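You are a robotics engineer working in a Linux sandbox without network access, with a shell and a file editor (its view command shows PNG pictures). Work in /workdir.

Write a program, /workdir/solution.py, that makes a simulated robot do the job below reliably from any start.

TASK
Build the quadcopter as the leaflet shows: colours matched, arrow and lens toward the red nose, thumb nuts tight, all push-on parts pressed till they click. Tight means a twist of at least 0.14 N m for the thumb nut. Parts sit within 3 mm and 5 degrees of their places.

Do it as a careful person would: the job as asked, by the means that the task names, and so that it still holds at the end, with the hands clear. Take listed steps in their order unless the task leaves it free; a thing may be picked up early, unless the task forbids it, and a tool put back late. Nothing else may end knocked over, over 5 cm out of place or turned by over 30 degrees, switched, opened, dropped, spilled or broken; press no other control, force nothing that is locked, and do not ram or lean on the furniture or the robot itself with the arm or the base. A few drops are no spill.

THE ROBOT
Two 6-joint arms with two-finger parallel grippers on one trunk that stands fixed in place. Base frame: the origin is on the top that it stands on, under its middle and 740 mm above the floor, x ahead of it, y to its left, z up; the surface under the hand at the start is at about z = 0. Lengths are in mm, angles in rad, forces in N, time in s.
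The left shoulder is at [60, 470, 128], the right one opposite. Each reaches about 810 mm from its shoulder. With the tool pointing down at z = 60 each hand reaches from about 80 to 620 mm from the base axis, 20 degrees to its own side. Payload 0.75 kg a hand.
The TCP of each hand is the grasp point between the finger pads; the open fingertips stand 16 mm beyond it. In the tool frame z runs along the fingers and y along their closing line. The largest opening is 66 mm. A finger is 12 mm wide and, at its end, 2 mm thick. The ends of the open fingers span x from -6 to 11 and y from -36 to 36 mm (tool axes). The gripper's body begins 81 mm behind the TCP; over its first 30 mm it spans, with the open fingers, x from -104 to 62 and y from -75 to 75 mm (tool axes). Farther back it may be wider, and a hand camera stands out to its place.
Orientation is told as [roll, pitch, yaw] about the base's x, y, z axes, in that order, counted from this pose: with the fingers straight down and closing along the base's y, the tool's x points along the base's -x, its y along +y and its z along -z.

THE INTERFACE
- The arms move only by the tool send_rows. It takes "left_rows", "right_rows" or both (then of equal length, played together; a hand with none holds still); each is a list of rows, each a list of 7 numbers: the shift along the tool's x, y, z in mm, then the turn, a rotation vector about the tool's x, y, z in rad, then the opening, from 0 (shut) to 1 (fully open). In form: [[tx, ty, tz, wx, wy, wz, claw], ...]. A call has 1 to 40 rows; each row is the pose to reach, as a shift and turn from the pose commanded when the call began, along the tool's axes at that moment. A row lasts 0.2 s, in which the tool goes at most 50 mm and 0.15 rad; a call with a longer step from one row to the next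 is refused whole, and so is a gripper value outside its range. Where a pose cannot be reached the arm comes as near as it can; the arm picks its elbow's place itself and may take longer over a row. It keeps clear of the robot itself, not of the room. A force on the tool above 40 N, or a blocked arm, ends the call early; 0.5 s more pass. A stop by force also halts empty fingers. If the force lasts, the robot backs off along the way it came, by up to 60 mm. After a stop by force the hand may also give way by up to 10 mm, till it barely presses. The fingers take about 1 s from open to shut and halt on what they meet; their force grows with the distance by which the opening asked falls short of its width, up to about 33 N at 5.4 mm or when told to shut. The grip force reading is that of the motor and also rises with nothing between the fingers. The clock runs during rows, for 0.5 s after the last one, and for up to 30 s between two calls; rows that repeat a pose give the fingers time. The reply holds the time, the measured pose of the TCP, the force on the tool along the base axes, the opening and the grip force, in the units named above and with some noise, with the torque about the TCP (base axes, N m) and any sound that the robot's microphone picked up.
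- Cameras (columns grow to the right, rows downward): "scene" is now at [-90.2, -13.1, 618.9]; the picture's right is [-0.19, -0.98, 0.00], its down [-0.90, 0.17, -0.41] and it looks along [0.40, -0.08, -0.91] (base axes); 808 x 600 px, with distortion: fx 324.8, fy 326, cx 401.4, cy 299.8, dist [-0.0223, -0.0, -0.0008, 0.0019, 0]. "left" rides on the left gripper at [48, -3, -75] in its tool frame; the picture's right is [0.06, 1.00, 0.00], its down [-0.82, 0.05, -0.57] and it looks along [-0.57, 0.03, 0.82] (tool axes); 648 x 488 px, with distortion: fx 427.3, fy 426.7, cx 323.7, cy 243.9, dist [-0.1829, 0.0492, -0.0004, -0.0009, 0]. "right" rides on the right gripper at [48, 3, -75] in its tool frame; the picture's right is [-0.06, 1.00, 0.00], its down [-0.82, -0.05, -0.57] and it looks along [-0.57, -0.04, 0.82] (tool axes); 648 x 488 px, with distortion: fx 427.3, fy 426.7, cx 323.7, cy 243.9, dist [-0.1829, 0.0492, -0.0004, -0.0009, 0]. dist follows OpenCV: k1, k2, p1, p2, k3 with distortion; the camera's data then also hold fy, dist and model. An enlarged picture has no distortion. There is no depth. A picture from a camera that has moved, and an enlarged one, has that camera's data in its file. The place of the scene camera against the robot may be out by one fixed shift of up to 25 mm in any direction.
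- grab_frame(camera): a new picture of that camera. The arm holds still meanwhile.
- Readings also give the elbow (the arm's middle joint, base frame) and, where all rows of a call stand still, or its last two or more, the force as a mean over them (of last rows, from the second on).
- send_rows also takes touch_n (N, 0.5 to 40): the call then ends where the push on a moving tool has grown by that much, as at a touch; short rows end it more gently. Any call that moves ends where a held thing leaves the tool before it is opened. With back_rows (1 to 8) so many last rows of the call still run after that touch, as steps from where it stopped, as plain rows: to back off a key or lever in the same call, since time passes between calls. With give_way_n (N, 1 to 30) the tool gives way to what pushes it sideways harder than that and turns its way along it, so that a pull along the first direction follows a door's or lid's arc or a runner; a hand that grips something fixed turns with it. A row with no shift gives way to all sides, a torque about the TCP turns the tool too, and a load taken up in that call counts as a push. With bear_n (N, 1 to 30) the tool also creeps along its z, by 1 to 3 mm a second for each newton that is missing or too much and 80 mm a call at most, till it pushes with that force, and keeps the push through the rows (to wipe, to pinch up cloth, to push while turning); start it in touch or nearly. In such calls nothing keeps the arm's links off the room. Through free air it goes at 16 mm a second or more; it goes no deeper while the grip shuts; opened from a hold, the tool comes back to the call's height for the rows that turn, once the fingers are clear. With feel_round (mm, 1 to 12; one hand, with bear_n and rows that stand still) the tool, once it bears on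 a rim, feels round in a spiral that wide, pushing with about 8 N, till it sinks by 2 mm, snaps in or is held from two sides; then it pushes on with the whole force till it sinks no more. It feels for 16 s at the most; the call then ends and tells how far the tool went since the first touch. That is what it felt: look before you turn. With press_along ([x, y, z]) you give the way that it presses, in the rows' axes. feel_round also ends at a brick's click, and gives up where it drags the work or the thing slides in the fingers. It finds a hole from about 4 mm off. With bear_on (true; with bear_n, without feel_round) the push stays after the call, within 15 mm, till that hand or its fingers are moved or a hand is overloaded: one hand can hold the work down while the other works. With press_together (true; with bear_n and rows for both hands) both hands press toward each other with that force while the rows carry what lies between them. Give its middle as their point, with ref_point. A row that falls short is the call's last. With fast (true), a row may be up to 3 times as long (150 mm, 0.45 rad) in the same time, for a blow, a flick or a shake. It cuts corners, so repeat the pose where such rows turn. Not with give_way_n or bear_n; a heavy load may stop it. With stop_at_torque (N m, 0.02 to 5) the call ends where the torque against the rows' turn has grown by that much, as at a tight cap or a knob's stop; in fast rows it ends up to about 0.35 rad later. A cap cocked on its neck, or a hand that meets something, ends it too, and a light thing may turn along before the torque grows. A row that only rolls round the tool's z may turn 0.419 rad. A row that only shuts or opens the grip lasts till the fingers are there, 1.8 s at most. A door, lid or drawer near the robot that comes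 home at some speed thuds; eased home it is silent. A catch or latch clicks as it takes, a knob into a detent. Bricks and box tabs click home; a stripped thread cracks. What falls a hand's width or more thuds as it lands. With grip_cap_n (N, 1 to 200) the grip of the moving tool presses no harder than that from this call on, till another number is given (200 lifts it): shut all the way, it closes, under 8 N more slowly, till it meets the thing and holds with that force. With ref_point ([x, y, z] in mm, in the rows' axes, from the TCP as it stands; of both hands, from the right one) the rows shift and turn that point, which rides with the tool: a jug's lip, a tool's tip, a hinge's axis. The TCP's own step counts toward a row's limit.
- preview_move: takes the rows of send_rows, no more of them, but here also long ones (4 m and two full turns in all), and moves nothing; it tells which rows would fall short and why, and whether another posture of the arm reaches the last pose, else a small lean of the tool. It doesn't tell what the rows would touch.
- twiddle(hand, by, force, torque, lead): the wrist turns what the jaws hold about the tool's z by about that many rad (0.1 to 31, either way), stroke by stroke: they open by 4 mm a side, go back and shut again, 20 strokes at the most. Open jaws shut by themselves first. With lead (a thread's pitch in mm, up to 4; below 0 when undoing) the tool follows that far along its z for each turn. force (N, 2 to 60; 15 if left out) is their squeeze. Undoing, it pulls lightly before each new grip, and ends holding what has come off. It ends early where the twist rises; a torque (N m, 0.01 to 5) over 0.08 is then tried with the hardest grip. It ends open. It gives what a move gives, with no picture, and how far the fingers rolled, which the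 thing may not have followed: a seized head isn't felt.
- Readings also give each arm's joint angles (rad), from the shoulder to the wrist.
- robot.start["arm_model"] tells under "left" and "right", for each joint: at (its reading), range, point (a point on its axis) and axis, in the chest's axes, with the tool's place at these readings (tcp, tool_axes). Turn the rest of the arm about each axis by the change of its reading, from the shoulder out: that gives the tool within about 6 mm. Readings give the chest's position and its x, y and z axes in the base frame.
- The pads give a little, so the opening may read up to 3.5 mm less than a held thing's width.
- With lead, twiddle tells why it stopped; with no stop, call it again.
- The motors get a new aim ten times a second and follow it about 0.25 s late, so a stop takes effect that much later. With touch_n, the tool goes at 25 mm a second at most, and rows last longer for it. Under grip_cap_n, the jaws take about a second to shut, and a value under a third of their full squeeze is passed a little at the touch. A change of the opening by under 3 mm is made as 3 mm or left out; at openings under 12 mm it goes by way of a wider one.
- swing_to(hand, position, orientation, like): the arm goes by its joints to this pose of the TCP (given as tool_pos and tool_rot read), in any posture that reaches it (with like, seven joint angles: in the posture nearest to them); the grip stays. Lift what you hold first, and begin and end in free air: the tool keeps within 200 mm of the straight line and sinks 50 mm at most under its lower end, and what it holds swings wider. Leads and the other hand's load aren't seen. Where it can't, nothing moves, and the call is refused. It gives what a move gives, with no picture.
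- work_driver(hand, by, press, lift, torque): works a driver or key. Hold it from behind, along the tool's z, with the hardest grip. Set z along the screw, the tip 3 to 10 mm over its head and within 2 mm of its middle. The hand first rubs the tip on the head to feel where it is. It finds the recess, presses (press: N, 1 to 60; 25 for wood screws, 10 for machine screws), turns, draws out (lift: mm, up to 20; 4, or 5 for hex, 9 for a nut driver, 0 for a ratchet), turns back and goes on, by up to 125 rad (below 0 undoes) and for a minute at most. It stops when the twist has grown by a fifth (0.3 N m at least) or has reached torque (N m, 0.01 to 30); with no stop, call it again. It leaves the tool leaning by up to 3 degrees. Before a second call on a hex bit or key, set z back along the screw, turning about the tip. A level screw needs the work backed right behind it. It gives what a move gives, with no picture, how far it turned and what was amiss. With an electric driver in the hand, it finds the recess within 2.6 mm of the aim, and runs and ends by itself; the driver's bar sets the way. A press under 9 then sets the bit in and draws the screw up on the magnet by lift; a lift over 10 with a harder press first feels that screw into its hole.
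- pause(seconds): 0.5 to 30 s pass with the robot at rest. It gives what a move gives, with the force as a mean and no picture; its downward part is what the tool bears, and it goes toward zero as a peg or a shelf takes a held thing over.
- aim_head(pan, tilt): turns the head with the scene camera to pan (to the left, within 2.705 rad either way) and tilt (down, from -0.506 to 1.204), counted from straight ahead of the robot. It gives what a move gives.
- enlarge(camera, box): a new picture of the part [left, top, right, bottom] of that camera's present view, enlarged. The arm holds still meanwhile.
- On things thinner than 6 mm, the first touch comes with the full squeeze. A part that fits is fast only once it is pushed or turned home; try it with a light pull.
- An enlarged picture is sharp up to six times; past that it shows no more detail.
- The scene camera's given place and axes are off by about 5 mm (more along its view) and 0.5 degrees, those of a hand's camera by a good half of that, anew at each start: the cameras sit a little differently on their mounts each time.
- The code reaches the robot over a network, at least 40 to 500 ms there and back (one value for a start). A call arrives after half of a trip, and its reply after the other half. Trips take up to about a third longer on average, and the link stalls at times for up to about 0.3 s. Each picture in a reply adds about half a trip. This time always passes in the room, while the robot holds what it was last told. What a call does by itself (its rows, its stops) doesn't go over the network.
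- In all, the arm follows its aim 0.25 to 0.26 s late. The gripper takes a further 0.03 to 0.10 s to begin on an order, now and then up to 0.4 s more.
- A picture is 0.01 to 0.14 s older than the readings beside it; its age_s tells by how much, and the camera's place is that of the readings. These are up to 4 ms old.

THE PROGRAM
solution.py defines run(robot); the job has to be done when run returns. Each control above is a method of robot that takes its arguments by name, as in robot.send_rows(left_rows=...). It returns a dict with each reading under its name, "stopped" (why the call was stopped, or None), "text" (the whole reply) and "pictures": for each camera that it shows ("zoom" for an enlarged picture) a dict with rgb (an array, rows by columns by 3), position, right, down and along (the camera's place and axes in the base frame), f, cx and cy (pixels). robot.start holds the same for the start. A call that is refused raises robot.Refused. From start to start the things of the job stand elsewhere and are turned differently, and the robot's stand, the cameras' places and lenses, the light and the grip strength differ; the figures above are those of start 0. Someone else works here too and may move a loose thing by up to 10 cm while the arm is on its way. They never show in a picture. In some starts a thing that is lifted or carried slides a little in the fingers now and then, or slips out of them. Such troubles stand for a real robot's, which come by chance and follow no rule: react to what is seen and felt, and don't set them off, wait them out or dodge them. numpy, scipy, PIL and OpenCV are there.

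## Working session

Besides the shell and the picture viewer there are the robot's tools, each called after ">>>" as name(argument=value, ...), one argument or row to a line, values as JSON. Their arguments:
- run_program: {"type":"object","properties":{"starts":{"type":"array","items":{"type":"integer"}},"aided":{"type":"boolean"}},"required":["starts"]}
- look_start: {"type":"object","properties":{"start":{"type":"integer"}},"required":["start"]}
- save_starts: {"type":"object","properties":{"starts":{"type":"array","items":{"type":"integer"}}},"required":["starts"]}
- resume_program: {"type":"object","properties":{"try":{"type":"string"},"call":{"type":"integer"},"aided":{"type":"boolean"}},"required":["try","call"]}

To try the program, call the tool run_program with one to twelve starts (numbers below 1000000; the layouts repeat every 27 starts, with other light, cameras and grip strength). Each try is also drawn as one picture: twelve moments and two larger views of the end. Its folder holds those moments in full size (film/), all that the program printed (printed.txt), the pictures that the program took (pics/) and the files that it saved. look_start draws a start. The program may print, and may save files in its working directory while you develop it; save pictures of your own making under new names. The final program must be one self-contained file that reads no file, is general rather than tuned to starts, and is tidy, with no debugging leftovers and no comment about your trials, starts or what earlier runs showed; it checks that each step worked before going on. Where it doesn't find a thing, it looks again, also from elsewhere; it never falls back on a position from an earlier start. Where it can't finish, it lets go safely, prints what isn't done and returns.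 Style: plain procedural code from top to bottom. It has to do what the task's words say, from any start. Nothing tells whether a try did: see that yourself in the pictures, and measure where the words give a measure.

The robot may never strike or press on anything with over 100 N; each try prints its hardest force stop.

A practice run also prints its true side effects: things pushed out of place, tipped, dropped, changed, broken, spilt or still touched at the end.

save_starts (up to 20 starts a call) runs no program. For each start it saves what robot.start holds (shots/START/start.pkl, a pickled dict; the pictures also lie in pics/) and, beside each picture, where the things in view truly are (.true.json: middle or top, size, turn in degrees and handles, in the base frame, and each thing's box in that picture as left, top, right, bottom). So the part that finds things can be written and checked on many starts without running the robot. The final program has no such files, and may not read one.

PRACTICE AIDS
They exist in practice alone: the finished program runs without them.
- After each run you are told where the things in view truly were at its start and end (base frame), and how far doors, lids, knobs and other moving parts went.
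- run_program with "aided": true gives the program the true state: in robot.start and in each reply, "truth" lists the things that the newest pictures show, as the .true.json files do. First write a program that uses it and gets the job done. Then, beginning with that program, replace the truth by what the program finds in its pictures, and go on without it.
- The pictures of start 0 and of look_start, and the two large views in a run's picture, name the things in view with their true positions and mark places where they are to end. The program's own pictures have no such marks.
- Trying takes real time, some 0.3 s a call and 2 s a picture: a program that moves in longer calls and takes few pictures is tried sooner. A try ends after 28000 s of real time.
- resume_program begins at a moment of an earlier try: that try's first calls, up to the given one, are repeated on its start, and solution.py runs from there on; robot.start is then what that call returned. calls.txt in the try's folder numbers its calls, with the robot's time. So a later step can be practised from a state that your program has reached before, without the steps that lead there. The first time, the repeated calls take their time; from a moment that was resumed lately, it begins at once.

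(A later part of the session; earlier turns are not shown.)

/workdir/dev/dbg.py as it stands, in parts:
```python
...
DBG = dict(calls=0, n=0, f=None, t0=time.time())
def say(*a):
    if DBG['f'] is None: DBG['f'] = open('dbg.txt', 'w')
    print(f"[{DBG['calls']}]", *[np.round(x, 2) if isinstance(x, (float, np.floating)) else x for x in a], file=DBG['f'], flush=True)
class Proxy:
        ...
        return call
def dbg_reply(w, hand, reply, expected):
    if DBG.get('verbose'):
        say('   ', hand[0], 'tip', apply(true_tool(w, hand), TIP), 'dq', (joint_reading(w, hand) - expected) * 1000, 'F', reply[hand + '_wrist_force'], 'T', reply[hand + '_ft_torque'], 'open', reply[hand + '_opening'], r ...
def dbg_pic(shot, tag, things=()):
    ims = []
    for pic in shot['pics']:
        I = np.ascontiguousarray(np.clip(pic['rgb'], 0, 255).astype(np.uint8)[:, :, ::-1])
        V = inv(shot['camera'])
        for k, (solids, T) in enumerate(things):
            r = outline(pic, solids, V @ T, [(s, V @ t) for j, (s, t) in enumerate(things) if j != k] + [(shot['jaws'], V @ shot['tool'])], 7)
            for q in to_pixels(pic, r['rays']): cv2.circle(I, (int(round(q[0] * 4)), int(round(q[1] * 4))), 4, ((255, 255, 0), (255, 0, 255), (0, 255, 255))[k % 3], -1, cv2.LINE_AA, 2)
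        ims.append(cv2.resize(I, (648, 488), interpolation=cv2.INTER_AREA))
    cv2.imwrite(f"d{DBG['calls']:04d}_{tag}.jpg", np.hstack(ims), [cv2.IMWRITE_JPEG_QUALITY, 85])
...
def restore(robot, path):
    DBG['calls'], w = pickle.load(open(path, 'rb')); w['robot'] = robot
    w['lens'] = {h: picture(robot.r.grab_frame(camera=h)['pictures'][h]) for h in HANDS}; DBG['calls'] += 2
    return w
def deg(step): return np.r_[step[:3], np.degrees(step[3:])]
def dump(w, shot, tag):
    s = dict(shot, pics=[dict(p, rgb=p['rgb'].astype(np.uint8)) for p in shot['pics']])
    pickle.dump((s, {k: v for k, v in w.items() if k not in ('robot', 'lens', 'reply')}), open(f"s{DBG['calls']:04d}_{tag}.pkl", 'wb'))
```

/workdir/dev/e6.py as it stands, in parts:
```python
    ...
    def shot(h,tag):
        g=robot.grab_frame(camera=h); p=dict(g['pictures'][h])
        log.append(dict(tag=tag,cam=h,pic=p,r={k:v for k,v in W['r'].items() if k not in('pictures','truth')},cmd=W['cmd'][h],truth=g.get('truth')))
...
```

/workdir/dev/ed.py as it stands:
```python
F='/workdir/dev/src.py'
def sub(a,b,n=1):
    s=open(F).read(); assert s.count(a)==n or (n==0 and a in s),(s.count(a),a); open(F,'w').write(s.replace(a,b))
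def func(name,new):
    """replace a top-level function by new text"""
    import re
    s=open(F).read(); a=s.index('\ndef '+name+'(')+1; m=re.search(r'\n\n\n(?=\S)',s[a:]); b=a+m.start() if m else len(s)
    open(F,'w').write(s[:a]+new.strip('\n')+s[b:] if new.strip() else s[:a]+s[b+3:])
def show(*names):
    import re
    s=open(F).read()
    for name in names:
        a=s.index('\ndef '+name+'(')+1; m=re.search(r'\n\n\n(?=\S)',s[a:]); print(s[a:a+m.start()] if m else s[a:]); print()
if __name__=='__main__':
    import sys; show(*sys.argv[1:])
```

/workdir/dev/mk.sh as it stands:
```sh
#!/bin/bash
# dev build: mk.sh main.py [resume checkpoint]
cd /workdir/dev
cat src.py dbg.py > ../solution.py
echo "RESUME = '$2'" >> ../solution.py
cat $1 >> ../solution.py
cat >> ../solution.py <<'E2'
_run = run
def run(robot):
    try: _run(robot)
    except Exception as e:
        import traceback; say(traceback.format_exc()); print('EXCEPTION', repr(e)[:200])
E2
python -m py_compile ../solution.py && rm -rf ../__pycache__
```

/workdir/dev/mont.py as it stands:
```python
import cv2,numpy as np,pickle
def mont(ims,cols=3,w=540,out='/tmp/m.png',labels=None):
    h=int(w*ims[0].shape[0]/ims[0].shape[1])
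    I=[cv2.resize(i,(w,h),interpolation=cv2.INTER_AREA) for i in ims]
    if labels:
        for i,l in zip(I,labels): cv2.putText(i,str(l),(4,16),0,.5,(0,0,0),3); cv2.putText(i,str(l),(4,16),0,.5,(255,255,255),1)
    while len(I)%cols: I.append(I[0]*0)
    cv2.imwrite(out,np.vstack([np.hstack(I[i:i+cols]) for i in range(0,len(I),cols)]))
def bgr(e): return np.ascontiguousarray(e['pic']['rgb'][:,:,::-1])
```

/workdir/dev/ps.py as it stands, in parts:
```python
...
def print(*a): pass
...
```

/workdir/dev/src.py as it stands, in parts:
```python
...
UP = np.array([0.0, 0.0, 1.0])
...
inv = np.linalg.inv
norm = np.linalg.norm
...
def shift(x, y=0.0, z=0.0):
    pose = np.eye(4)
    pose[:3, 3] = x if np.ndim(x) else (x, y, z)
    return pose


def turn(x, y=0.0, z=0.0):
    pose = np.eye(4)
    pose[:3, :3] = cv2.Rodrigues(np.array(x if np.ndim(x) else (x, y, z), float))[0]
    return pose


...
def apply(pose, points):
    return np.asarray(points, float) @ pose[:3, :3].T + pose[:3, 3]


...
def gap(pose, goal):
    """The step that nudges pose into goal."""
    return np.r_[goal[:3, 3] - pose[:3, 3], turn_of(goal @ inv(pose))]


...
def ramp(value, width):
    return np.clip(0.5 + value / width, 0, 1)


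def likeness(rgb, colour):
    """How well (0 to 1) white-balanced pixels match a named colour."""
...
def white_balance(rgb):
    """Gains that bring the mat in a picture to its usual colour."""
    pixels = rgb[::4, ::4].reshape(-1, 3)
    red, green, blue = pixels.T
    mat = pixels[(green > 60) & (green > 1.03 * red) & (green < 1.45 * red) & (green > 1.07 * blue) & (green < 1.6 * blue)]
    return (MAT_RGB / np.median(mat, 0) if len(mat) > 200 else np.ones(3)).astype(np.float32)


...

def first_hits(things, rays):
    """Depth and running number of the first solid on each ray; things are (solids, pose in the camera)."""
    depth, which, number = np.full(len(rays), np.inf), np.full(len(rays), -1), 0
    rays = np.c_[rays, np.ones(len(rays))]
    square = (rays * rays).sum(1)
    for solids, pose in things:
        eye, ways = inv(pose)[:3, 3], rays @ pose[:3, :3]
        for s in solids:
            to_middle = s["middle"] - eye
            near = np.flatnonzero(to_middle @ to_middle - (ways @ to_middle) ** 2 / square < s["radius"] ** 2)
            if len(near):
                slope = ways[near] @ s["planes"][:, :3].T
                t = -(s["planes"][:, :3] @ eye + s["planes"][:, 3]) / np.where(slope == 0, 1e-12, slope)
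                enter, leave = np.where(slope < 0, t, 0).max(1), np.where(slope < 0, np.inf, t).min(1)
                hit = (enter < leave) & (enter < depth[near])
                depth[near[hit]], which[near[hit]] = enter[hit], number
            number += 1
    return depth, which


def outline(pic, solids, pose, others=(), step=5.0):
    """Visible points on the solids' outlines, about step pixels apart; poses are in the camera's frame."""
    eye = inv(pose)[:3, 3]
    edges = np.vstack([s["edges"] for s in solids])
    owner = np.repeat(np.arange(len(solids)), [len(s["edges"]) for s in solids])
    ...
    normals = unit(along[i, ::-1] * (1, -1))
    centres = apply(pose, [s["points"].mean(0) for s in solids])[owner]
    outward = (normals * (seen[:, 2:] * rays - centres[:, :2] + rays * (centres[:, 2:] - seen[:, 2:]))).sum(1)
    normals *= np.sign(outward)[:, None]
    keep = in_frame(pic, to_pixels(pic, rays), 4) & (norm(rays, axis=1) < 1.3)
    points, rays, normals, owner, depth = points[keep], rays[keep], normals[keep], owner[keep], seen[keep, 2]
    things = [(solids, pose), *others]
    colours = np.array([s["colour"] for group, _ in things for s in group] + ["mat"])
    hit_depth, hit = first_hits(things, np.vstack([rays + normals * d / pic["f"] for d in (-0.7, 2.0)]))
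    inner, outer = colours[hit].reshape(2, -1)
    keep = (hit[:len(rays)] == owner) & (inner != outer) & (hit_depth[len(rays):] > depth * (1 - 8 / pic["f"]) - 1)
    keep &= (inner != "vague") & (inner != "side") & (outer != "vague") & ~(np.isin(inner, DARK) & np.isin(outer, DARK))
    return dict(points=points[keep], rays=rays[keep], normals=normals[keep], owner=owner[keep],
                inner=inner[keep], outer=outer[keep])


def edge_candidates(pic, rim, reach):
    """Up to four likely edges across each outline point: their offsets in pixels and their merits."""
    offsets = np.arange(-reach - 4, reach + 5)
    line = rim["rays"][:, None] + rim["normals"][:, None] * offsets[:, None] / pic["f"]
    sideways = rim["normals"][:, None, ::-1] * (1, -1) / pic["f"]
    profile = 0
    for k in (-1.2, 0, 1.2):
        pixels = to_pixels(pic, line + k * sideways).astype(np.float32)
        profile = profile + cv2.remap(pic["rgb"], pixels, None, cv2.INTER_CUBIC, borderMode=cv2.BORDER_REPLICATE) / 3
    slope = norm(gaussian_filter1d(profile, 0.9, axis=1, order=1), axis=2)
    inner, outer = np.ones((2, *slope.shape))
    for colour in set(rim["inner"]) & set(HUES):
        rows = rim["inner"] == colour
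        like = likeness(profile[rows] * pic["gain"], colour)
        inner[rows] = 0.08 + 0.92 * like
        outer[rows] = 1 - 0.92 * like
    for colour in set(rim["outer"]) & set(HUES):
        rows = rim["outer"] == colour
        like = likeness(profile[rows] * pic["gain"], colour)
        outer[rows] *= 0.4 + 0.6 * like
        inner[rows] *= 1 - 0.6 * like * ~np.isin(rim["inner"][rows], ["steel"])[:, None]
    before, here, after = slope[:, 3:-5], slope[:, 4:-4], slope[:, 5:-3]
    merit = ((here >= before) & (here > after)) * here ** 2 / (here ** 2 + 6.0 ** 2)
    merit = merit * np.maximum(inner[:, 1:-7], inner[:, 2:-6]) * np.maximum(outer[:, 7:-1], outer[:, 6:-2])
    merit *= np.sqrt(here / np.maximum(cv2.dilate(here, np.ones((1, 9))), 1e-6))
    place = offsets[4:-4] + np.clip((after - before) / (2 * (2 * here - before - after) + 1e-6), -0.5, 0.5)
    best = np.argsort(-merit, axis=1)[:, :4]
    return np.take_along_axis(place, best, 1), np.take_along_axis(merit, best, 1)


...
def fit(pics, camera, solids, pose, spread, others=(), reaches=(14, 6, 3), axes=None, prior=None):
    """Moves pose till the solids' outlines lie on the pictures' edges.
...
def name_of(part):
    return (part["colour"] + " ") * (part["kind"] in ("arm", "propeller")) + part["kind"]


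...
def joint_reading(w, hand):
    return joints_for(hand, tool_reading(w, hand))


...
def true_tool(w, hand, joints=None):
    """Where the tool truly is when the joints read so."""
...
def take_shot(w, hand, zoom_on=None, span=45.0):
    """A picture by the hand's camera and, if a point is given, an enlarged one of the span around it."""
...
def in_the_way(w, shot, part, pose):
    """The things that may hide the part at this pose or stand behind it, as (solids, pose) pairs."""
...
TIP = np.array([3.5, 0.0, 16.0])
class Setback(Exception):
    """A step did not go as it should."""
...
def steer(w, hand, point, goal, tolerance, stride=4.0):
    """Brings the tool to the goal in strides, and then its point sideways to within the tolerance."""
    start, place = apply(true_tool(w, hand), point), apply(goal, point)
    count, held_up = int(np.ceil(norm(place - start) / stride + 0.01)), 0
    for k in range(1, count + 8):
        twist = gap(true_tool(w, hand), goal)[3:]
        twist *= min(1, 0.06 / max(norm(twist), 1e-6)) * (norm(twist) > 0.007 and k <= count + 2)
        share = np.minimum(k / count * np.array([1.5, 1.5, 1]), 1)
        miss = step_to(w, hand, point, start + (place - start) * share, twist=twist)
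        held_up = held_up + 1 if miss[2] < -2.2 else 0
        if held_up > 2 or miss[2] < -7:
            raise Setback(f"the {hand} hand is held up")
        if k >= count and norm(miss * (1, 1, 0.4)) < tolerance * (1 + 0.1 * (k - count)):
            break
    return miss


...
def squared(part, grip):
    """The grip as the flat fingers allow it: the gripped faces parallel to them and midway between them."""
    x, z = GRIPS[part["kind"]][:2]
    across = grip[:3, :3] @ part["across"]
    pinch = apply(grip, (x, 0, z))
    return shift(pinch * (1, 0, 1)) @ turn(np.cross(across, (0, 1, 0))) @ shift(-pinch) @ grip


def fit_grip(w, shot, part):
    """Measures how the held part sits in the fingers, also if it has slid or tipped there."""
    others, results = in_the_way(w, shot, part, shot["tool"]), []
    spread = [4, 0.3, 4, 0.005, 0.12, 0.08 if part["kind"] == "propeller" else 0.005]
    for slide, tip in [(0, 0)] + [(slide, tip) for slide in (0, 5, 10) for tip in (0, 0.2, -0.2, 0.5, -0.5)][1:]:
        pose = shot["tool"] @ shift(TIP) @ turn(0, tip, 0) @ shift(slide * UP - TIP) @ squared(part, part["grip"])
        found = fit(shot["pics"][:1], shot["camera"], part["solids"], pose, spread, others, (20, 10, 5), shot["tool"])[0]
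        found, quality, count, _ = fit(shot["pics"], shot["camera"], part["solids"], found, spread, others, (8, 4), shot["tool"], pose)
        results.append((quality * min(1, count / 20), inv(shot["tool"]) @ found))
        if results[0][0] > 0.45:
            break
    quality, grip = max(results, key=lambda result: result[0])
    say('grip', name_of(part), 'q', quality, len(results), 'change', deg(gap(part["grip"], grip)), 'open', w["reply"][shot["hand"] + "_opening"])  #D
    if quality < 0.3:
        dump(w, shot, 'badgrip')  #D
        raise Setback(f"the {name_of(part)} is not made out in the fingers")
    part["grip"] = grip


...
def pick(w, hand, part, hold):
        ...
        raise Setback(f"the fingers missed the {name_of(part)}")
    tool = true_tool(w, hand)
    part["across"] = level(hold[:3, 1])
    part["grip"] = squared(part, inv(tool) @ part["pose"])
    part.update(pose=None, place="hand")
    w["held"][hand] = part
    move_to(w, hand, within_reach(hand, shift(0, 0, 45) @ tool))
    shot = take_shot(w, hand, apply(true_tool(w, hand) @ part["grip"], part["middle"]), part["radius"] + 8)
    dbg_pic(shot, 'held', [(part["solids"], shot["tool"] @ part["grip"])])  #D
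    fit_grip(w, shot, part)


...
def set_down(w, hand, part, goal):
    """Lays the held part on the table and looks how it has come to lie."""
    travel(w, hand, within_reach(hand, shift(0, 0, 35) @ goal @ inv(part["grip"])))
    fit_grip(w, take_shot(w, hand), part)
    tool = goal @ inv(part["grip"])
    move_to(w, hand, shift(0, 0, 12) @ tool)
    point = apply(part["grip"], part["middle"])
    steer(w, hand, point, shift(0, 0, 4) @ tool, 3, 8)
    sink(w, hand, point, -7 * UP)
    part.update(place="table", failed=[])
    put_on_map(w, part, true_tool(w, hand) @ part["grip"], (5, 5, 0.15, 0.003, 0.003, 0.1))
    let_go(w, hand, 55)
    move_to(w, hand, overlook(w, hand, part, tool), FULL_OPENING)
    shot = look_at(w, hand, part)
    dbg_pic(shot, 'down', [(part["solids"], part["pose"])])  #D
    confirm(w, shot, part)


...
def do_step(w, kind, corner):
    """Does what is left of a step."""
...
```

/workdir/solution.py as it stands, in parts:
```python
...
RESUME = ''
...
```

```bash
cd /workdir/dev; python - <<'E'
s=open('dbg.py').read()
a=s.index('def dbg_reply'); b=s.index('def dbg_pic')
s=s[:a]+'''def note(*a):
    if DBG.get('g') is None: DBG['g'] = open('moves.txt', 'w')
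    print(f"[{DBG['calls']}]", *[np.round(x, 2) if isinstance(x, (float, np.floating)) else x for x in a], file=DBG['g'], flush=True)
def dbg_reply(w, hand, reply, expected):
    import sys
    note(sys._getframe(2).f_code.co_name, sys._getframe(3).f_code.co_name, hand[0], 'tip', apply(true_tool(w, hand), TIP), 'dq', np.round((joint_reading(w, hand) - expected) * 1000, 0), 'F', reply[hand + '_wrist_force'], 'T', reply[hand + '_ft_torque'], 'open', reply[hand + '_opening'])
'''+s[b:]
open('dbg.py','w').write(s)
from ed import *
sub('''        held_up = held_up + 1 if miss[2] < -2.2 else 0
''','''        note('   miss', miss)  #D
        held_up = held_up + 1 if miss[2] < -2.2 else 0
''')
E
cat > x21.py <<'E'
def run(robot):
    robot = Proxy(robot)
    w = restore(robot, RESUME)
    try: do_step(w, 'nut', 0)
    except Setback as e: say('SETBACK', e)
E
ls ../runs/045_start16/ck* | head -8; ./mk.sh x21.py /workdir/runs/045_start16/$(ls ../runs/045_start16 | grep deckNone)
```

```text
../runs/045_start16/ck0030_survey.pkl
../runs/045_start16/ck0141_arm0.pkl
../runs/045_start16/ck0189_arm1.pkl
../runs/045_start16/ck0236_arm2.pkl
../runs/045_start16/ck0285_arm3.pkl
../runs/045_start16/ck0340_deckNone.pkl
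../runs/045_start16/ck0441_setback.pkl
../runs/045_start16/ck0479_nut0.pkl
```

>>> resume_program(
  try="045_start16",
  call=340,
)

```text
start 16: the program ran to its end; ended at 696 s after 120 calls; force stops 0; side effects: none; picture: runs/046_start16/film.png
truly, at the start (base frame, mm): drone body middle [404.0, 0.0, 15.0], turned 164.0 degrees; motor arm middle [259.0, 138.0, 19.0], turned 82.0 degrees; motor arm middle [373.0, 276.0, 19.0], turned 90.0 degrees; motor arm middle [362.0, 160.0, 19.0], turned 68.0 degrees; motor arm middle [280.0, 291.0, 19.0], turned 66.0 degrees; top deck middle [510.0, 255.0, 7.0], turned 145.0 degrees; flight controller middle [199.0, -347.0, 7.0], turned 68.0 degrees; canopy middle [80.0, -128.0, 12.0], turned -146.0 degrees; battery pack middle [284.0, -2.0, 13.0], turned 172.0 degrees; drone camera middle [186.0, -207.0, 11.0], turned 15.0 degrees; propeller middle [331.0, -383.0, 9.0], turned -150.0 degrees; propeller middle [373.0, -196.0, 9.0], turned 161.0 degrees; propeller middle [490.0, -312.0, 9.0], turned -73.0 degrees; propeller middle [614.0, -347.0, 9.0], turned -25.0 degrees; thumb nut middle [365.0, -143.0, 7.0], turned 73.0 degrees; thumb nut middle [434.0, -292.0, 7.0], turned 144.0 degrees
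truly, at the end (base frame, mm): drone body middle [252.0, -20.0, 15.0], turned 90.0 degrees; motor arm middle [294.0, -76.0, 22.0], turned -42.0 degrees; motor arm middle [291.0, 39.0, 22.0], turned 48.0 degrees; motor arm middle [177.0, 36.0, 22.0], turned 137.0 degrees; motor arm middle [176.0, -76.0, 22.0], turned -138.0 degrees; top deck middle [217.0, -19.0, 24.0], turned 90.0 degrees; flight controller middle [199.0, -347.0, 7.0], turned 68.0 degrees; canopy middle [80.0, -128.0, 12.0], turned -146.0 degrees; battery pack middle [168.0, 175.0, 13.0], turned 90.0 degrees; drone camera middle [186.0, -207.0, 11.0], turned 15.0 degrees; antenna middle [92.0, 71.0, 8.0], turned 75.0 degrees; propeller middle [373.0, -196.0, 9.0], turned 161.0 degrees; propeller middle [614.0, -347.0, 9.0], turned -25.0 degrees; thumb nut middle [269.0, 14.0, 27.0], turned -30.0 degrees; quadcopter leaflet middle [640.0, -77.0, 133.0], turned -92.0 degrees
```

```bash
cd /workdir/runs/046_start16; tail -12 dbg.txt | cut -c1-200; awk '/roll grip_nut/{f=1} f' moves.txt | cut -c1-200 | head -120
```

```text
[434] drone turned -0.48 nut 0.51 [ 0.46 -0.29  1.98]
[439]       twist -0.02 0.06 j6 2.84 tip z 7.82
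[439] STROKE 6 twist 0.0
[444]   observe body 0.37 [ 0.43  0.07  0.42  0.05 -0.24 -0.54]
[444] drone turned -0.55 nut 0.53 [ 0.41 -0.48  1.11]
[450] send_rows TEXT stopped in row 17 (right hand): the torque grew by the amount asked; the commanded pose is now the measured one ['stopped in row 17 (right hand): the torque grew by the amount ask
[451]       twist 0.05 0.17 j6 1.01 tip z 7.13
[452]       twist 0.18 0.43 j6 1.09 tip z 6.54
[453]       twist 0.21 0.48 j6 1.18 tip z 6.35
[454] STROKE 7 twist 0.31
[460]   observe body 0.27 [-0.13 -1.98 -0.55  0.22  0.37  2.74]
[460] CHECK nut True q 0.56 off seat [ 0.06 -0.63 -0.   -0.2   0.29 -0.66]
[379] roll grip_nut_anew r tip [272.09  19.21  46.63] dq [-2.  3. -5.  2.  3. -4.] F [3.7, 10.9, -1.5] T [-0.15, 0.03, -0.03] open 32.1
[381] step_to steer r tip [270.24  18.89  42.26] dq [ 4. -6.  5. -4. -2.  2.] F [-3.8, -10.1, 0.1] T [0.14, 0.1, 0.0] open 32.1
[381]    miss [ 1.28 -0.02 -1.29]
[382] step_to steer r tip [270.41  18.55  35.16] dq [ 1.  3. -7. -1.  9.  3.] F [-3.6, -11.8, -0.4] T [0.06, -0.01, -0.02] open 32.1
[382]    miss [ 0.72  0.15 -0.14]
[383] step_to steer r tip [271.77  19.59  30.48] dq [ 1. -0. -4. -2.  1.  0.] F [1.1, 5.4, 2.7] T [-0.21, 0.22, -0.01] open 32.1
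[383]    miss [-0.65 -0.89 -1.42]
[384] step_to steer r tip [271.18  19.32  29.94] dq [ 1.  0. -4. -2.  2.  4.] F [1.5, 2.3, 2.0] T [-0.11, 0.18, -0.05] open 32.1
[384]    miss [-0.05 -0.63 -0.89]
[385] set_jaws grip_nut_anew r tip [271.13  19.31  28.74] dq [ 0. -0.  3. -1. -5.  2.] F [3.4, 8.0, 4.6] T [-0.22, 0.18, -0.08] open 18.2
[386] press stroke r tip [270.92  19.27  28.69] dq [ -3. -15.  -7.  -3.  -1.  -1.] F [2.6, 6.7, 14.7] T [-0.21, 0.01, -0.03] open 18.2
[387] roll stroke r tip [270.71  19.66  27.24] dq [ -3. -35. -12.   5.  -3.  -4.] F [-0.1, -0.6, 11.7] T [0.31, -0.05, 0.02] open 18.2
[388] press screw_down r tip [270.57  18.63  27.13] dq [-2. -8. -1. -1. -0. -3.] F [-1.3, -2.8, -2.0] T [-0.01, -0.11, -0.04] open 18.2
[389] set_jaws screw_down r tip [269.77  19.88  27.05] dq [ 0. -1.  2.  6. -6. -3.] F [-1.3, -1.5, -1.6] T [0.18, -0.18, 0.02] open 25.3
[390] sink screw_down r tip [270.96  18.62  39.58] dq [-4.  0.  1.  2.  2. -6.] F [-1.3, -2.5, -4.3] T [0.23, -0.18, 0.03] open 25.3
[391] roll grip_nut_anew r tip [270.76  20.94  39.62] dq [-2.  3.  1.  0. -3.  2.] F [4.1, 12.2, -1.9] T [-0.01, 0.02, -0.05] open 32.1
[393] step_to steer r tip [271.85  18.85  31.69] dq [-2.  3.  3.  1. -5. -5.] F [6.8, 17.3, -1.7] T [-0.19, 0.16, -0.06] open 32.1
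[393]    miss [-0.96  0.68  2.66]
[394] step_to steer r tip [271.57  19.59  29.41] dq [-1. -1.  1.  1. -4. -4.] F [5.5, 15.5, -0.1] T [-0.14, 0.17, -0.02] open 32.1
[394]    miss [-0.63 -0.52 -0.34]
[395] set_jaws grip_nut_anew r tip [271.75  18.52  29.36] dq [-1. -1.  2. -2.  2.  0.] F [6.2, 15.5, 1.1] T [-0.23, 0.23, 0.02] open 18.2
[396] press stroke r tip [271.54  18.49  29.33] dq [ -4. -15.  -7.  -2.  -1.   1.] F [4.9, 10.2, 12.6] T [-0.23, -0.05, -0.01] open 18.2
[397] roll stroke r tip [270.71  18.92  27.63] dq [ -2. -34. -14.   4.   1.  -2.] F [1.6, 3.5, 10.7] T [0.25, -0.08, 0.04] open 18.2
[398] press screw_down r tip [270.53  17.78  27.82] dq [-2. -6. -5. -0.  4. -2.] F [0.7, -0.2, 0.6] T [0.05, -0.12, 0.0] open 18.2
[399] set_jaws screw_down r tip [270.8   18.18  27.4 ] dq [ 0.  0.  1. -1. -3.  1.] F [4.6, 11.4, 1.1] T [-0.21, 0.18, -0.05] open 25.3
[400] sink screw_down r tip [269.88  18.04  40.65] dq [ 1.  1. -2.  2.  5.  1.] F [-0.8, -1.7, -4.7] T [0.19, -0.16, 0.0] open 25.3
[401] roll grip_nut_anew r tip [270.    18.95  42.21] dq [-1. -1.  8.  2. -4.  5.] F [7.4, 17.8, -0.4] T [-0.23, 0.08, -0.04] open 32.1
[403] step_to steer r tip [270.06  16.73  35.92] dq [-0.  2.  2.  1.  4.  4.] F [6.7, 18.0, -1.3] T [-0.21, 0.16, -0.05] open 32.1
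[403]    miss [0.59 1.83 1.87]
[404] step_to steer r tip [271.51  18.06  34.59] dq [ 1. -1. -2. -3.  3.  6.] F [6.1, 17.0, 0.0] T [-0.17, 0.09, -0.02] open 32.1
[404]    miss [-0.19  0.1  -1.16]
[405] step_to steer r tip [271.12  17.37  28.12] dq [-0. -0.  5.  1. -2. -6.] F [4.0, 11.6, 1.1] T [-0.23, -0.01, -0.01] open 32.1
[405]    miss [0.19 0.79 0.95]
[406] set_jaws grip_nut_anew r tip [270.73  16.99  27.33] dq [ 0. -2.  7.  1. -6.  1.] F [3.8, 9.5, -0.3] T [-0.26, 0.06, 0.02] open 18.2
[407] press stroke r tip [270.57  16.97  27.29] dq [ -3. -17.  -3.  -2.  -6.  -1.] F [-0.4, -3.8, 7.6] T [0.28, -0.26, 0.05] open 18.2
[408] roll stroke r tip [270.66  17.08  25.53] dq [ -3. -35. -10.   2.  -4.  -0.] F [5.8, 10.1, 12.0] T [-0.16, 0.23, -0.04] open 18.2
[409] press screw_down r tip [270.76  17.08  25.53] dq [-2. -6. -6.  0.  0. -0.] F [1.2, 4.3, -0.6] T [-0.22, -0.14, 0.01] open 18.1
[410] set_jaws screw_down r tip [270.55  17.24  25.68] dq [-1. -1.  1.  3. -2. -1.] F [1.9, 4.0, -0.8] T [-0.23, 0.0, -0.03] open 25.1
[411] sink screw_down r tip [271.98  17.01  38.41] dq [-3.  1.  0. -0. -2. -4.] F [-0.8, -0.9, -5.5] T [0.26, -0.18, 0.01] open 25.1
[412] roll grip_nut_anew r tip [271.63  19.3   40.6 ] dq [-2.  1.  2.  2. -6. -1.] F [4.8, 10.2, -2.3] T [0.06, -0.14, 0.02] open 32.1
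[414] step_to steer r tip [272.99  19.06  36.78] dq [-5. -0. -6.  7.  2. -5.] F [5.9, 11.9, -0.1] T [-0.21, 0.16, -0.02] open 32.1
[414]    miss [-1.61 -0.75 -1.94]
[415] step_to steer r tip [270.77  17.96  29.45] dq [ 3. -2.  3. -3. -2.  7.] F [2.5, 7.8, 1.4] T [-0.19, 0.22, -0.03] open 32.1
[415]    miss [ 0.51  0.02 -0.38]
[416] set_jaws grip_nut_anew r tip [270.87  17.86  29.35] dq [-0. -0.  1. -0. -0. -0.] F [2.0, 5.2, 0.7] T [-0.11, 0.07, -0.04] open 18.2
[417] press stroke r tip [270.65  17.81  29.37] dq [ -2. -18.  -2.  -5.  -7.   1.] F [2.8, 5.6, 11.2] T [-0.02, -0.06, 0.0] open 18.2
[418] roll stroke r tip [270.62  18.15  27.71] dq [ -2. -33. -15.   1.   1.  -7.] F [5.5, 12.2, 13.1] T [-0.21, 0.09, 0.04] open 18.1
[419] press screw_down r tip [270.29  17.24  27.8 ] dq [-2. -7. -1. -0. -0.  1.] F [-2.6, -8.4, -0.2] T [0.29, -0.14, 0.06] open 18.1
[420] set_jaws screw_down r tip [270.33  17.88  27.73] dq [ 0.  0.  0.  1. -3.  1.] F [1.6, 2.1, 0.1] T [-0.2, -0.06, 0.02] open 25.1
[421] sink screw_down r tip [269.93  17.53  39.96] dq [-0.  1.  2.  1. -0.  2.] F [-1.1, -2.5, -4.6] T [0.23, -0.1, 0.05] open 25.1
[422] roll grip_nut_anew r tip [269.96  19.29  41.13] dq [ 0.  2.  2.  0. -3. -2.] F [5.4, 14.8, -1.8] T [-0.05, 0.0, -0.02] open 32.1
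[424] step_to steer r tip [270.26  18.22  35.07] dq [-0.  8. -8.  2.  6. -5.] F [6.9, 17.5, -1.8] T [-0.22, 0.14, 0.01] open 32.1
[424]    miss [ 0.04 -0.03  1.97]
[425] step_to steer r tip [270.7   17.26  33.5 ] dq [-1.  0. -2.  2.  2. -1.] F [6.9, 15.4, -0.2] T [-0.21, 0.17, -0.06] open 32.1
[425]    miss [-0.06 -0.17 -0.45]
[426] step_to steer r tip [270.69  16.99  30.43] dq [-1. -2. -1.  2.  3. -4.] F [4.9, 14.4, 1.4] T [-0.24, 0.17, -0.03] open 32.1
[426]    miss [-0.05  0.1  -1.36]
[427] set_jaws grip_nut_anew r tip [271.11  16.76  30.11] dq [ 1. -0.  1. -6. -1.  4.] F [6.4, 15.5, 0.3] T [-0.15, 0.27, -0.06] open 18.2
[428] press stroke r tip [270.96  16.79  30.1 ] dq [ -1. -20.   2.  -7. -12.   5.] F [1.5, 1.2, 10.7] T [0.09, -0.1, -0.01] open 18.2
[429] roll stroke r tip [270.57  17.14  28.44] dq [ -1. -41.  -1.  -1. -15.   3.] F [5.6, 10.9, 13.5] T [-0.17, 0.26, -0.03] open 18.2
[430] press screw_down r tip [270.59  17.17  28.45] dq [ -0. -12.   3.   1.  -7.  -0.] F [2.0, 7.7, 0.9] T [-0.19, 0.2, -0.01] open 18.2
[431] set_jaws screw_down r tip [271.07  17.31  28.28] dq [ 1.  0. -0. -4. -2. -0.] F [3.4, 9.1, 1.3] T [-0.21, 0.18, -0.03] open 25.3
[432] sink screw_down r tip [270.45  16.04  38.91] dq [ 0. -1. 10. -1. -6.  2.] F [-0.2, -0.9, -4.6] T [0.26, -0.06, -0.01] open 25.3
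[433] roll grip_nut_anew r tip [271.05  19.25  40.83] dq [  1.   1.   6.  -1. -10.   8.] F [8.2, 17.3, -0.5] T [-0.22, 0.12, -0.06] open 32.1
[435] step_to steer r tip [270.77  18.04  33.88] dq [  1.  -3.   9.   0. -12.   6.] F [6.1, 15.9, -0.1] T [-0.19, 0.14, -0.07] open 32.1
[435]    miss [ 0.25 -0.54  0.98]
[436] step_to steer r tip [271.46  16.58  30.44] dq [-0. -2. -0. -1.  2.  1.] F [2.1, 6.5, 1.0] T [-0.15, 0.18, -0.06] open 32.1
[436]    miss [-0.45  0.34 -1.37]
[437] set_jaws grip_nut_anew r tip [271.58  16.54  30.41] dq [ 1.  1. -1. -2.  2.  1.] F [1.9, 7.6, 1.1] T [-0.21, 0.18, -0.08] open 18.2
[438] press stroke r tip [271.45  16.54  30.4 ] dq [ -2. -16.  -5.  -6.  -3.   1.] F [1.6, 1.1, 9.6] T [0.1, -0.15, 0.01] open 18.2
[439] roll stroke r tip [271.29  16.85  28.82] dq [ -0. -36.  -9.  -2.  -6.  -4.] F [2.3, 3.7, 11.2] T [0.24, 0.03, -0.02] open 18.2
[440] press screw_down r tip [271.31  16.78  28.84] dq [-0. -9. -3. -0. -3. -1.] F [3.5, 9.6, 0.5] T [-0.12, 0.17, -0.05] open 18.2
[441] set_jaws screw_down r tip [271.53  16.67  28.82] dq [-0. -0.  1. -1. -1.  0.] F [2.9, 8.3, 0.0] T [-0.11, 0.13, -0.02] open 25.3
[442] sink screw_down r tip [270.78  14.72  38.52] dq [-0.  0. 11. -1. -4.  1.] F [-0.3, 1.2, -6.4] T [0.27, -0.04, 0.01] open 25.3
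[443] roll grip_nut_anew r tip [271.17  18.64  42.36] dq [ 2.  4. -2. -0. -0.  1.] F [4.6, 14.8, -0.9] T [-0.01, -0.05, 0.04] open 32.1
[445] step_to steer r tip [271.7   17.44  36.64] dq [ 2.  3. -2. -6.  0.  2.] F [7.3, 17.2, -1.5] T [-0.14, 0.14, -0.01] open 32.1
[445]    miss [-0.39  0.02  1.2 ]
[446] step_to steer r tip [270.93  16.1   32.25] dq [ 1.  0.  4. -0. -3. -2.] F [6.4, 17.2, -1.2] T [-0.21, 0.19, -0.05] open 32.1
[446]    miss [0.52 0.17 1.21]
[447] step_to steer r tip [271.28  16.64  29.78] dq [ 1. -1.  0. -0. -1.  2.] F [4.5, 13.5, -0.5] T [-0.17, 0.18, -0.04] open 32.1
[447]    miss [ 0.17 -0.37 -0.7 ]
[448] set_jaws grip_nut_anew r tip [271.24  16.14  29.49] dq [-0. -0.  1.  1.  1. -3.] F [5.4, 14.7, 0.1] T [-0.24, -0.08, -0.01] open 18.2
[449] press stroke r tip [271.17  16.09  29.64] dq [ -3. -16.  -6.  -3.  -3.   1.] F [1.8, 1.1, 10.0] T [0.08, -0.11, 0.03] open 18.2
[450] roll stroke r tip [269.58  16.1   28.12] dq [   -3.   -20.   -40.     0.    12. -1817.] F [-1.4, -2.8, -0.1] T [0.02, -0.12, -0.11] open 18.2
[451] press stroke r tip [269.39  16.19  28.13] dq [ -4. -21.  -6.   0.  -6. -16.] F [-1.7, -5.6, 14.4] T [0.28, -0.01, 0.05] open 18.2
[452] roll stroke r tip [269.54  15.97  27.54] dq [ -2. -18. -10.  -0.   2. -40.] F [-0.2, -1.4, 14.8] T [0.19, 0.15, 0.18] open 18.2
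[453] roll stroke r tip [269.52  15.94  27.35] dq [ -2. -16. -12.   0.   1. -44.] F [3.0, 5.3, 17.0] T [-0.06, 0.24, 0.21] open 18.2
[454] roll stroke r tip [269.54  15.95  27.17] dq [ -3. -18.  -8.   1.  -4. -18.] F [-1.0, -2.4, 14.2] T [0.19, 0.01, 0.02] open 18.2
[455] press screw_down r tip [269.62  15.91  27.07] dq [ -2. -11.  -8.   0.   2. -12.] F [0.1, 0.2, 0.4] T [0.16, -0.04, -0.04] open 18.2
[456] set_jaws screw_down r tip [269.56  15.37  25.35] dq [  0.  -1.   8.  -1.  -8. -15.] F [3.7, 10.2, 0.9] T [-0.16, 0.14, -0.06] open 25.3
[457] sink let_go r tip [268.98  13.54  46.21] dq [  1.   5.   6.  -1.  -1. -17.] F [0.4, 0.6, -6.8] T [0.19, -0.11, 0.04] open 25.3
[458] follow move_to r tip [269.74  12.95  67.32] dq [ -1.   5.   1.   2.   6. -16.] F [0.0, 0.3, -5.5] T [0.23, -0.12, 0.03] open 25.3
```

```bash
cd /workdir/runs/045_start16; ls pics | wc -l; ls pics | sed -n '1,6p'; ls pics | grep -E "^11[01]"; grep -n -E "^11(09|1[0-7]) " calls.txt; grep -h "snap" ../045_start17/dbg.txt | cut -c1-200 | head -3
```

```text
584
000_left.json
000_left.png
000_right.json
000_right.png
000_scene.json
000_scene.png
1108_right.json
1108_right.png
1109_zoom.json
1109_zoom.png
1112_right.json
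1112_right.png
1113_zoom.json
1113_zoom.png
1116_right.json
1116_right.png
1117_zoom.json
1117_zoom.png
111_right.json
111_right.png
1109:1109 1749.5 s enlarge
1110:1110 1755.0 s send_rows
1111:1111 1758.2 s send_rows
1112:1112 1758.4 s grab_frame
1113:1113 1760.8 s send_rows
1114:1114 1762.0 s send_rows
1115:1115 1762.2 s grab_frame
1116:1116 1762.6 s enlarge
1117:1117 1765.1 s send_rows
[1076] send_rows TEXT None ['heard: snap']
[1122] send_rows TEXT None ['heard: snap']
[1228] send_rows TEXT None ['heard: snap']
```

```bash
cd /workdir/runs/045_start16; ls pics | grep -E "^17[456]" | tr '\n' ' '; cd /workdir/dev; cat > t1.py <<'E'
exec(open('/workdir/dev/off.py').read())
I=[]
for n in sorted(glob.glob('/workdir/runs/045_start16/pics/17[456]*_left.png'))[-3:]:
    rgb=cv2.imread(n)[:,:,::-1].astype(np.float32); g=white_balance(rgb); print(n,g)
    b=rgb*g
    for y in range(70,150,8):
        p=b[y-1:y+2,338:343].mean((0,1)); t=p.sum(); u,v=(p[0]-p[1])/(t+30),(p[2]-p[1])/(t+30)
        print(y,p.round(),round(np.hypot(u,v),3),round(np.degrees(np.arctan2(v,u))),end=' | ')
    print()
    L=likeness(b,'blue'); I.append(np.vstack([rgb[:300,200:500,::-1],np.dstack([L[:300,200:500]*255]*3)]))
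cv2.imwrite('/tmp/m.png',np.hstack(I))
E
python t1.py
```

```text
176_left.json 176_left.png /workdir/runs/045_start16/pics/176_left.png [1.22 1.22 1.34]
70 [43. 36. 35.] 0.048 -6 | 78 [47. 38. 37.] 0.06 -11 | 86 [48. 34. 28.] 0.108 -23 | 94 [48. 30. 23.] 0.145 -25 | 102 [54. 34. 27.] 0.144 -21 | 110 [45. 34. 32.] 0.08 -14 | 118 [49. 38. 33.] 0.081 -24 | 126 [63. 40. 30.] 0.15 -24 | 134 [114.  71.  53.] 0.175 -23 | 142 [233. 130.  81.] 0.242 -25 | [ WARN:0@0.358] global loadsave.cpp:1063 imwrite_ Unsupported depth image for selected encoder is fallbacked to CV_8U.
```

View /tmp/m.png

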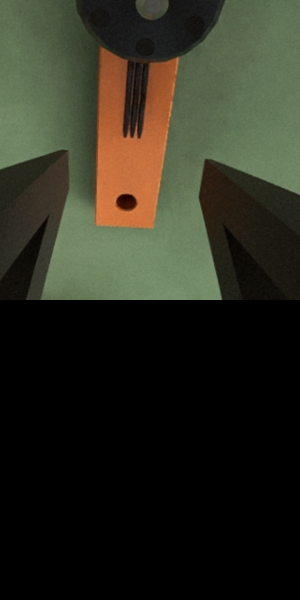

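```bash
cd /workdir/dev; cat > t1.py <<'E'
exec(open('/workdir/dev/off.py').read())
I=[]
F=sorted(glob.glob('/workdir/runs/045_start16/pics/*_left.png'),key=lambda f:int(f.split('/')[-1].split('_')[0]))
for n in F:
    rgb=cv2.imread(n)[:,:,::-1].astype(np.float32); g=white_balance(rgb); b=rgb*g
    if likeness(b[120:250,290:390],'blue').mean()<0.6: continue
    print(n,g)
    for y in range(70,150,8):
        p=b[y-1:y+2,338:343].mean((0,1)); t=p.sum(); u,v=(p[0]-p[1])/(t+30),(p[2]-p[1])/(t+30)
        print(y,p.round(),round(np.hypot(u,v),3),round(np.degrees(np.arctan2(v,u))),end=' | ')
    print()
    L=likeness(b,'blue'); I.append(np.vstack([rgb[:300,200:500,::-1],np.dstack([L[:300,200:500]*255]*3)]))
cv2.imwrite('/tmp/m.png',np.hstack(I[-6:]).astype(np.uint8))
E
python t1.py | tail -8
```

```text
/workdir/runs/045_start16/pics/1165_left.png [0.88 0.89 0.97]
70 [50. 68. 77.] 0.089 153 | 78 [48. 67. 94.] 0.139 125 | 86 [ 47.  69. 105.] 0.17 120 | 94 [ 54.  81. 128.] 0.183 120 | 102 [ 55.  81. 127.] 0.18 120 | 110 [ 55.  81. 127.] 0.18 120 | 118 [ 58.  84. 131.] 0.179 118 | 126 [ 60.  87. 134.] 0.176 120 | 134 [ 60.  86. 135.] 0.179 118 | 142 [ 84. 103. 139.] 0.114 117 | 
/workdir/runs/045_start16/pics/1174_left.png [0.95 0.97 1.05]
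70 [130. 153. 126.] 0.081 -131 | 78 [71. 91. 90.] 0.07 -178 | 86 [65. 85. 94.] 0.078 157 | 94 [63. 83. 94.] 0.084 153 | 102 [59. 79. 96.] 0.1 141 | 110 [ 47.  68. 106.] 0.175 119 | 118 [44. 63. 96.] 0.165 119 | 126 [48. 66. 99.] 0.157 118 | 134 [ 49.  67. 102.] 0.157 117 | 142 [50. 67. 99.] 0.149 117 | 
/workdir/runs/045_start16/pics/1179_left.png [0.94 0.96 1.03]
70 [205. 169.  59.] 0.251 -72 | 78 [130. 130. 136.] 0.014 87 | 86 [116. 129. 158.] 0.073 115 | 94 [113. 128. 161.] 0.086 114 | 102 [103. 124. 164.] 0.107 118 | 110 [ 73. 110. 169.] 0.183 122 | 118 [ 46.  76. 124.] 0.205 122 | 126 [ 46.  74. 120.] 0.2 122 | 134 [ 46.  75. 120.] 0.197 122 | 142 [ 47.  75. 120.] 0.195 121 | 
/workdir/runs/045_start16/pics/1182_left.png [0.93 0.94 1.02]
70 [131. 106.  38.] 0.238 -70 | 78 [122. 126. 139.] 0.034 104 | 86 [117. 130. 159.] 0.073 113 | 94 [116. 132. 165.] 0.082 115 | 102 [110. 130. 170.] 0.103 116 | 110 [ 70. 109. 167.] 0.186 124 | 118 [ 46.  75. 120.] 0.199 122 | 126 [ 42.  69. 111.] 0.199 122 | 134 [ 42.  67. 110.] 0.198 121 | 142 [ 41.  66. 107.] 0.198 121 | 
```

View /tmp/m.png

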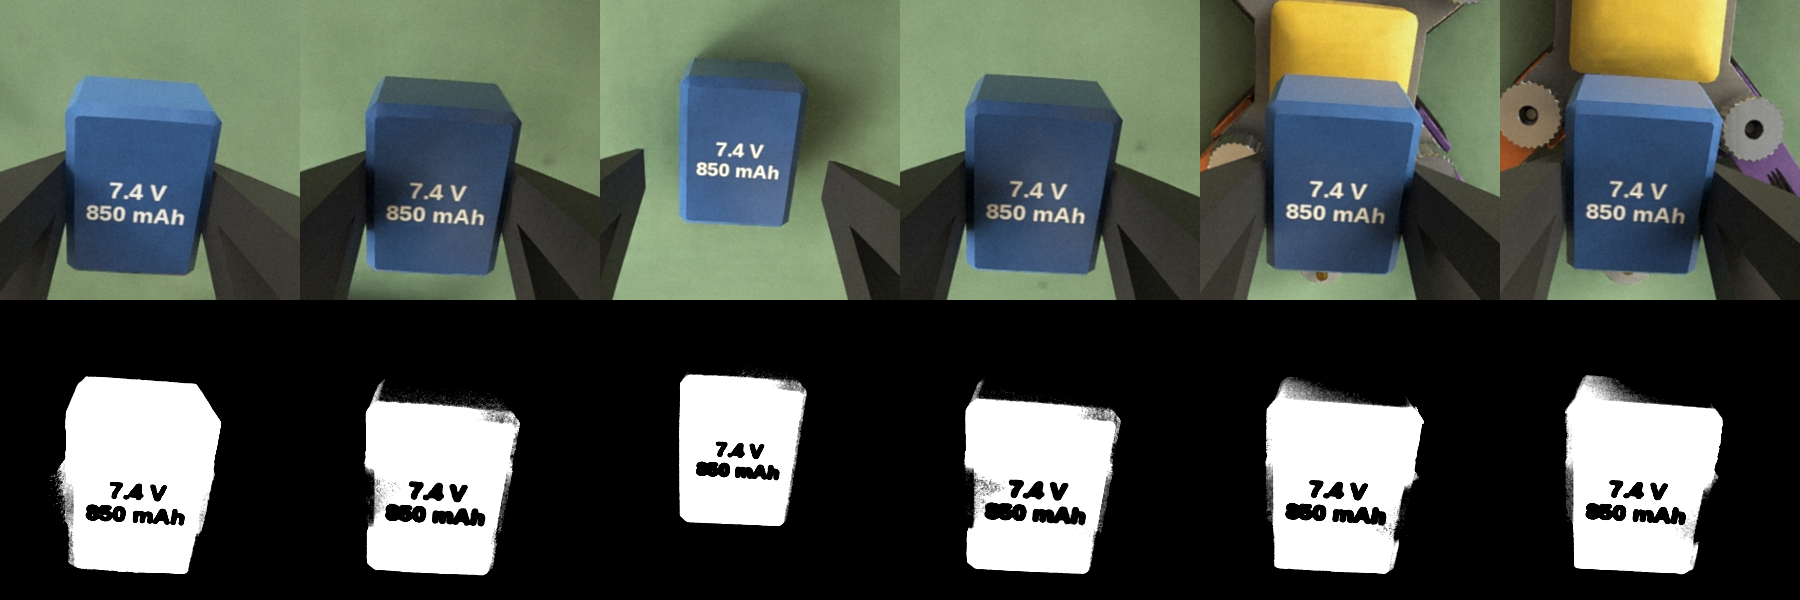

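```bash
cd /workdir/dev; cp src.py old/src045.py; python - <<'E'
from ed import *
func('first_hits','''def first_hits(things, rays):
    """Depth and running number of the first solid on each ray, and how squarely it is met.

    The things are pairs of solids and their pose in the camera's frame.
    """
    depth, which, facing = np.full(len(rays), np.inf), np.full(len(rays), -1), np.ones(len(rays))
    rays, number = np.c_[rays, np.ones(len(rays))], 0
    square = (rays * rays).sum(1)
    for solids, pose in things:
        eye, ways = inv(pose)[:3, 3], rays @ pose[:3, :3]
        for s in solids:
            to_middle = s["middle"] - eye
            near = np.flatnonzero(to_middle @ to_middle - (ways @ to_middle) ** 2 / square < s["radius"] ** 2)
            if len(near):
                slope = ways[near] @ s["planes"][:, :3].T
                t = -(s["planes"][:, :3] @ eye + s["planes"][:, 3]) / np.where(slope == 0, 1e-12, slope)
                entries, leave = np.where(slope < 0, t, 0), np.where(slope < 0, np.inf, t).min(1)
                enter = entries.max(1)
                hit = (enter < leave) & (enter < depth[near])
                depth[near[hit]], which[near[hit]] = enter[hit], number
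                facing[near[hit]] = -slope[hit, entries[hit].argmax(1)]
            number += 1
    return depth, which, facing / np.sqrt(square)
''')
sub('''    hit_depth, hit = first_hits(things, np.vstack([rays + normals * d / pic["f"] for d in (-0.7, 2.0)]))
    inner, outer = colours[hit].reshape(2, -1)
    keep = (hit[:len(rays)] == owner) & (inner != outer) & (hit_depth[len(rays):] > depth * (1 - 8 / pic["f"]) - 1)
''','''    hit_depth, hit, facing = (column.reshape(3, -1) for column in
                              first_hits(things, np.vstack([rays + normals * d / pic["f"] for d in (-0.7, 2.0, -3.5)])))
    inner, outer = colours[hit[:2]]
    keep = (hit[0] == owner) & (inner != outer) & (hit_depth[1] > depth * (1 - 8 / pic["f"]) - 1)
''')
sub('''    return dict(points=points[keep], rays=rays[keep], normals=normals[keep], owner=owner[keep],
                inner=inner[keep], outer=outer[keep])
''','''    return dict(points=points[keep], rays=rays[keep], normals=normals[keep], inner=inner[keep], outer=outer[keep],
                mirroring=ramp(0.33 - facing[2, keep], 0.2))
''')
sub('''        inner[rows] = 0.08 + 0.92 * like
''','''        inner[rows] = np.maximum(0.08 + 0.92 * like, 0.8 * rim["mirroring"][rows, None])
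''')
sub('''~np.isin(rim["inner"][rows], ["steel"])[:, None]''','''(rim["inner"][rows, None] != "steel")''')
func('fit_grip','''def fit_grip(w, shot, part, least):
    """Measures how the held part sits in the fingers, also if it has slid or tipped there.

    Against a poor background the grip is left as it was, so long as it shows with the least quality asked.
    """
    others, results = in_the_way(w, shot, part, shot["tool"]), []
    spread = [4, 0.3, 4, 0.005, 0.12, 0.08 if part["kind"] == "propeller" else 0.005]
    for slide, tip in product((0, 5, 10), (0, 0.2, -0.2, 0.5, -0.5)):
        pose = shot["tool"] @ shift(TIP) @ turn(0, tip, 0) @ shift(slide * UP - TIP) @ squared(part, part["grip"])
        found = fit(shot["pics"][:1], shot["camera"], part["solids"], pose, spread, others, (20, 10, 5), shot["tool"])[0]
        found, quality, count, _ = fit(shot["pics"], shot["camera"], part["solids"], found, spread, others, (8, 4), shot["tool"], pose)
        grip = inv(shot["tool"]) @ found
        change = gap(part["grip"] @ shift(part["middle"]), grip @ shift(part["middle"]))
        unlikely = max(norm(change[:3]) + 25 * norm(change[3:]) - 3, 0)
        results.append((quality * min(1, count / 20) / (1 + 0.025 * unlikely), grip))
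        if results[0][0] > 0.45:
            break
    merit, grip = max(results, key=lambda result: result[0])
    say('grip', name_of(part), 'q', merit, len(results), 'change', deg(gap(part["grip"], grip)), 'open', w["reply"][shot["hand"] + "_opening"])  #D
    if len(results) > 1: dump(w, shot, 'grip')  #D
    if merit > 0.3:
        part["grip"] = grip
    elif results[0][0] < least:
        raise Setback(f"the {name_of(part)} is not made out in the fingers")
''')
sub('''    dbg_pic(shot, 'held', [(part["solids"], shot["tool"] @ part["grip"])])  #D
    fit_grip(w, shot, part)''','''    dbg_pic(shot, 'held', [(part["solids"], shot["tool"] @ part["grip"])])  #D
    fit_grip(w, shot, part, 0.15)''')
sub('''    fit_grip(w, take_shot(w, hand), part)''','''    fit_grip(w, take_shot(w, hand), part, 0)''')
sub('''    fit_grip(w, shot, part)
    before''','''    fit_grip(w, shot, part, 0.15 * close)
    before''')
sub('''        held_up = held_up + 1 if miss[2] < -2.2 else 0
        if held_up > 2 or miss[2] < -7:''','''        held_up = held_up + 1 if miss[2] < -2.2 and w["reply"][hand + "_wrist_force"][2] > 4 else 0
        if held_up > 2 or miss[2] < -7 and held_up or miss[2] < -12:''')
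E
python sv3.py '../runs/044*/log.pkl' '../runs/012*/log.pkl' 2>&1 | tail -22 | cut -c1-200
```

```text
012_start0 16 lost [] err 5 nuts [0.72, 0.65, 0.67, 0.74] ant [0.93] t 13
012_start1 16 lost [] err 6 nuts [0.68, 0.59, 0.66, 0.54] ant [0.88] t 14
012_start2 17 lost [] err 5 nuts [0.69, 0.51, 0.57, 0.71] ant [0.79] t 14
012_start3 19 lost [] err 5 nuts [0.64, 0.64, 0.62, 0.56] ant [0.8] t 12
012_start4 16 lost [] err 5 nuts [0.68, 0.63, 0.66, 0.58] ant [0.75] t 12
012_start7 19 lost [] err 5 nuts [0.65, 0.61, 0.65, 0.62] ant [0.78] t 12
044_start28 19 lost [] err 7 nuts [0.63, 0.57, 0.64, 0.51] ant [0.94] t 13
044_start29 16 lost [] err 5 nuts [0.56, 0.65, 0.61, 0.64] ant [0.76] t 13
044_start30 19 lost [] err 4 nuts [0.62, 0.63, 0.65, 0.59] ant [0.75] t 13
044_start31 19 lost [] err 6 nuts [0.71, 0.71, 0.66, 0.66] ant [0.75] t 12
044_start32 18 lost [] err 14 nuts [0.74, 0.68, 0.68, 0.57] ant [0.78] t 12
044_start33 17 lost [] err 2 nuts [0.5, 0.67, 0.62, 0.65] ant [0.89] t 12
044_start35 16 lost [] err 6 nuts [0.63, 0.63, 0.56, 0.47] ant [0.88] t 11
044_start36 19 lost [] err 4 nuts [0.49, 0.71, 0.75, 0.77] ant [0.73] t 11
044_start38 16 lost [] err 10 nuts [0.62, 0.49, 0.53, 0.52] ant [0.78] t 11
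044_start39 16 lost [] err 10 nuts [0.45, 0.57, 0.64, 0.6] ant [0.92] t 10
044_start41 18 lost [] err 7 nuts [0.49, 0.68, 0.75, 0.64] ant [0.56] t 12
044_start42 19 lost [] err 6 nuts [0.7, 0.64, 0.68, 0.66] ant [0.85] t 10
```

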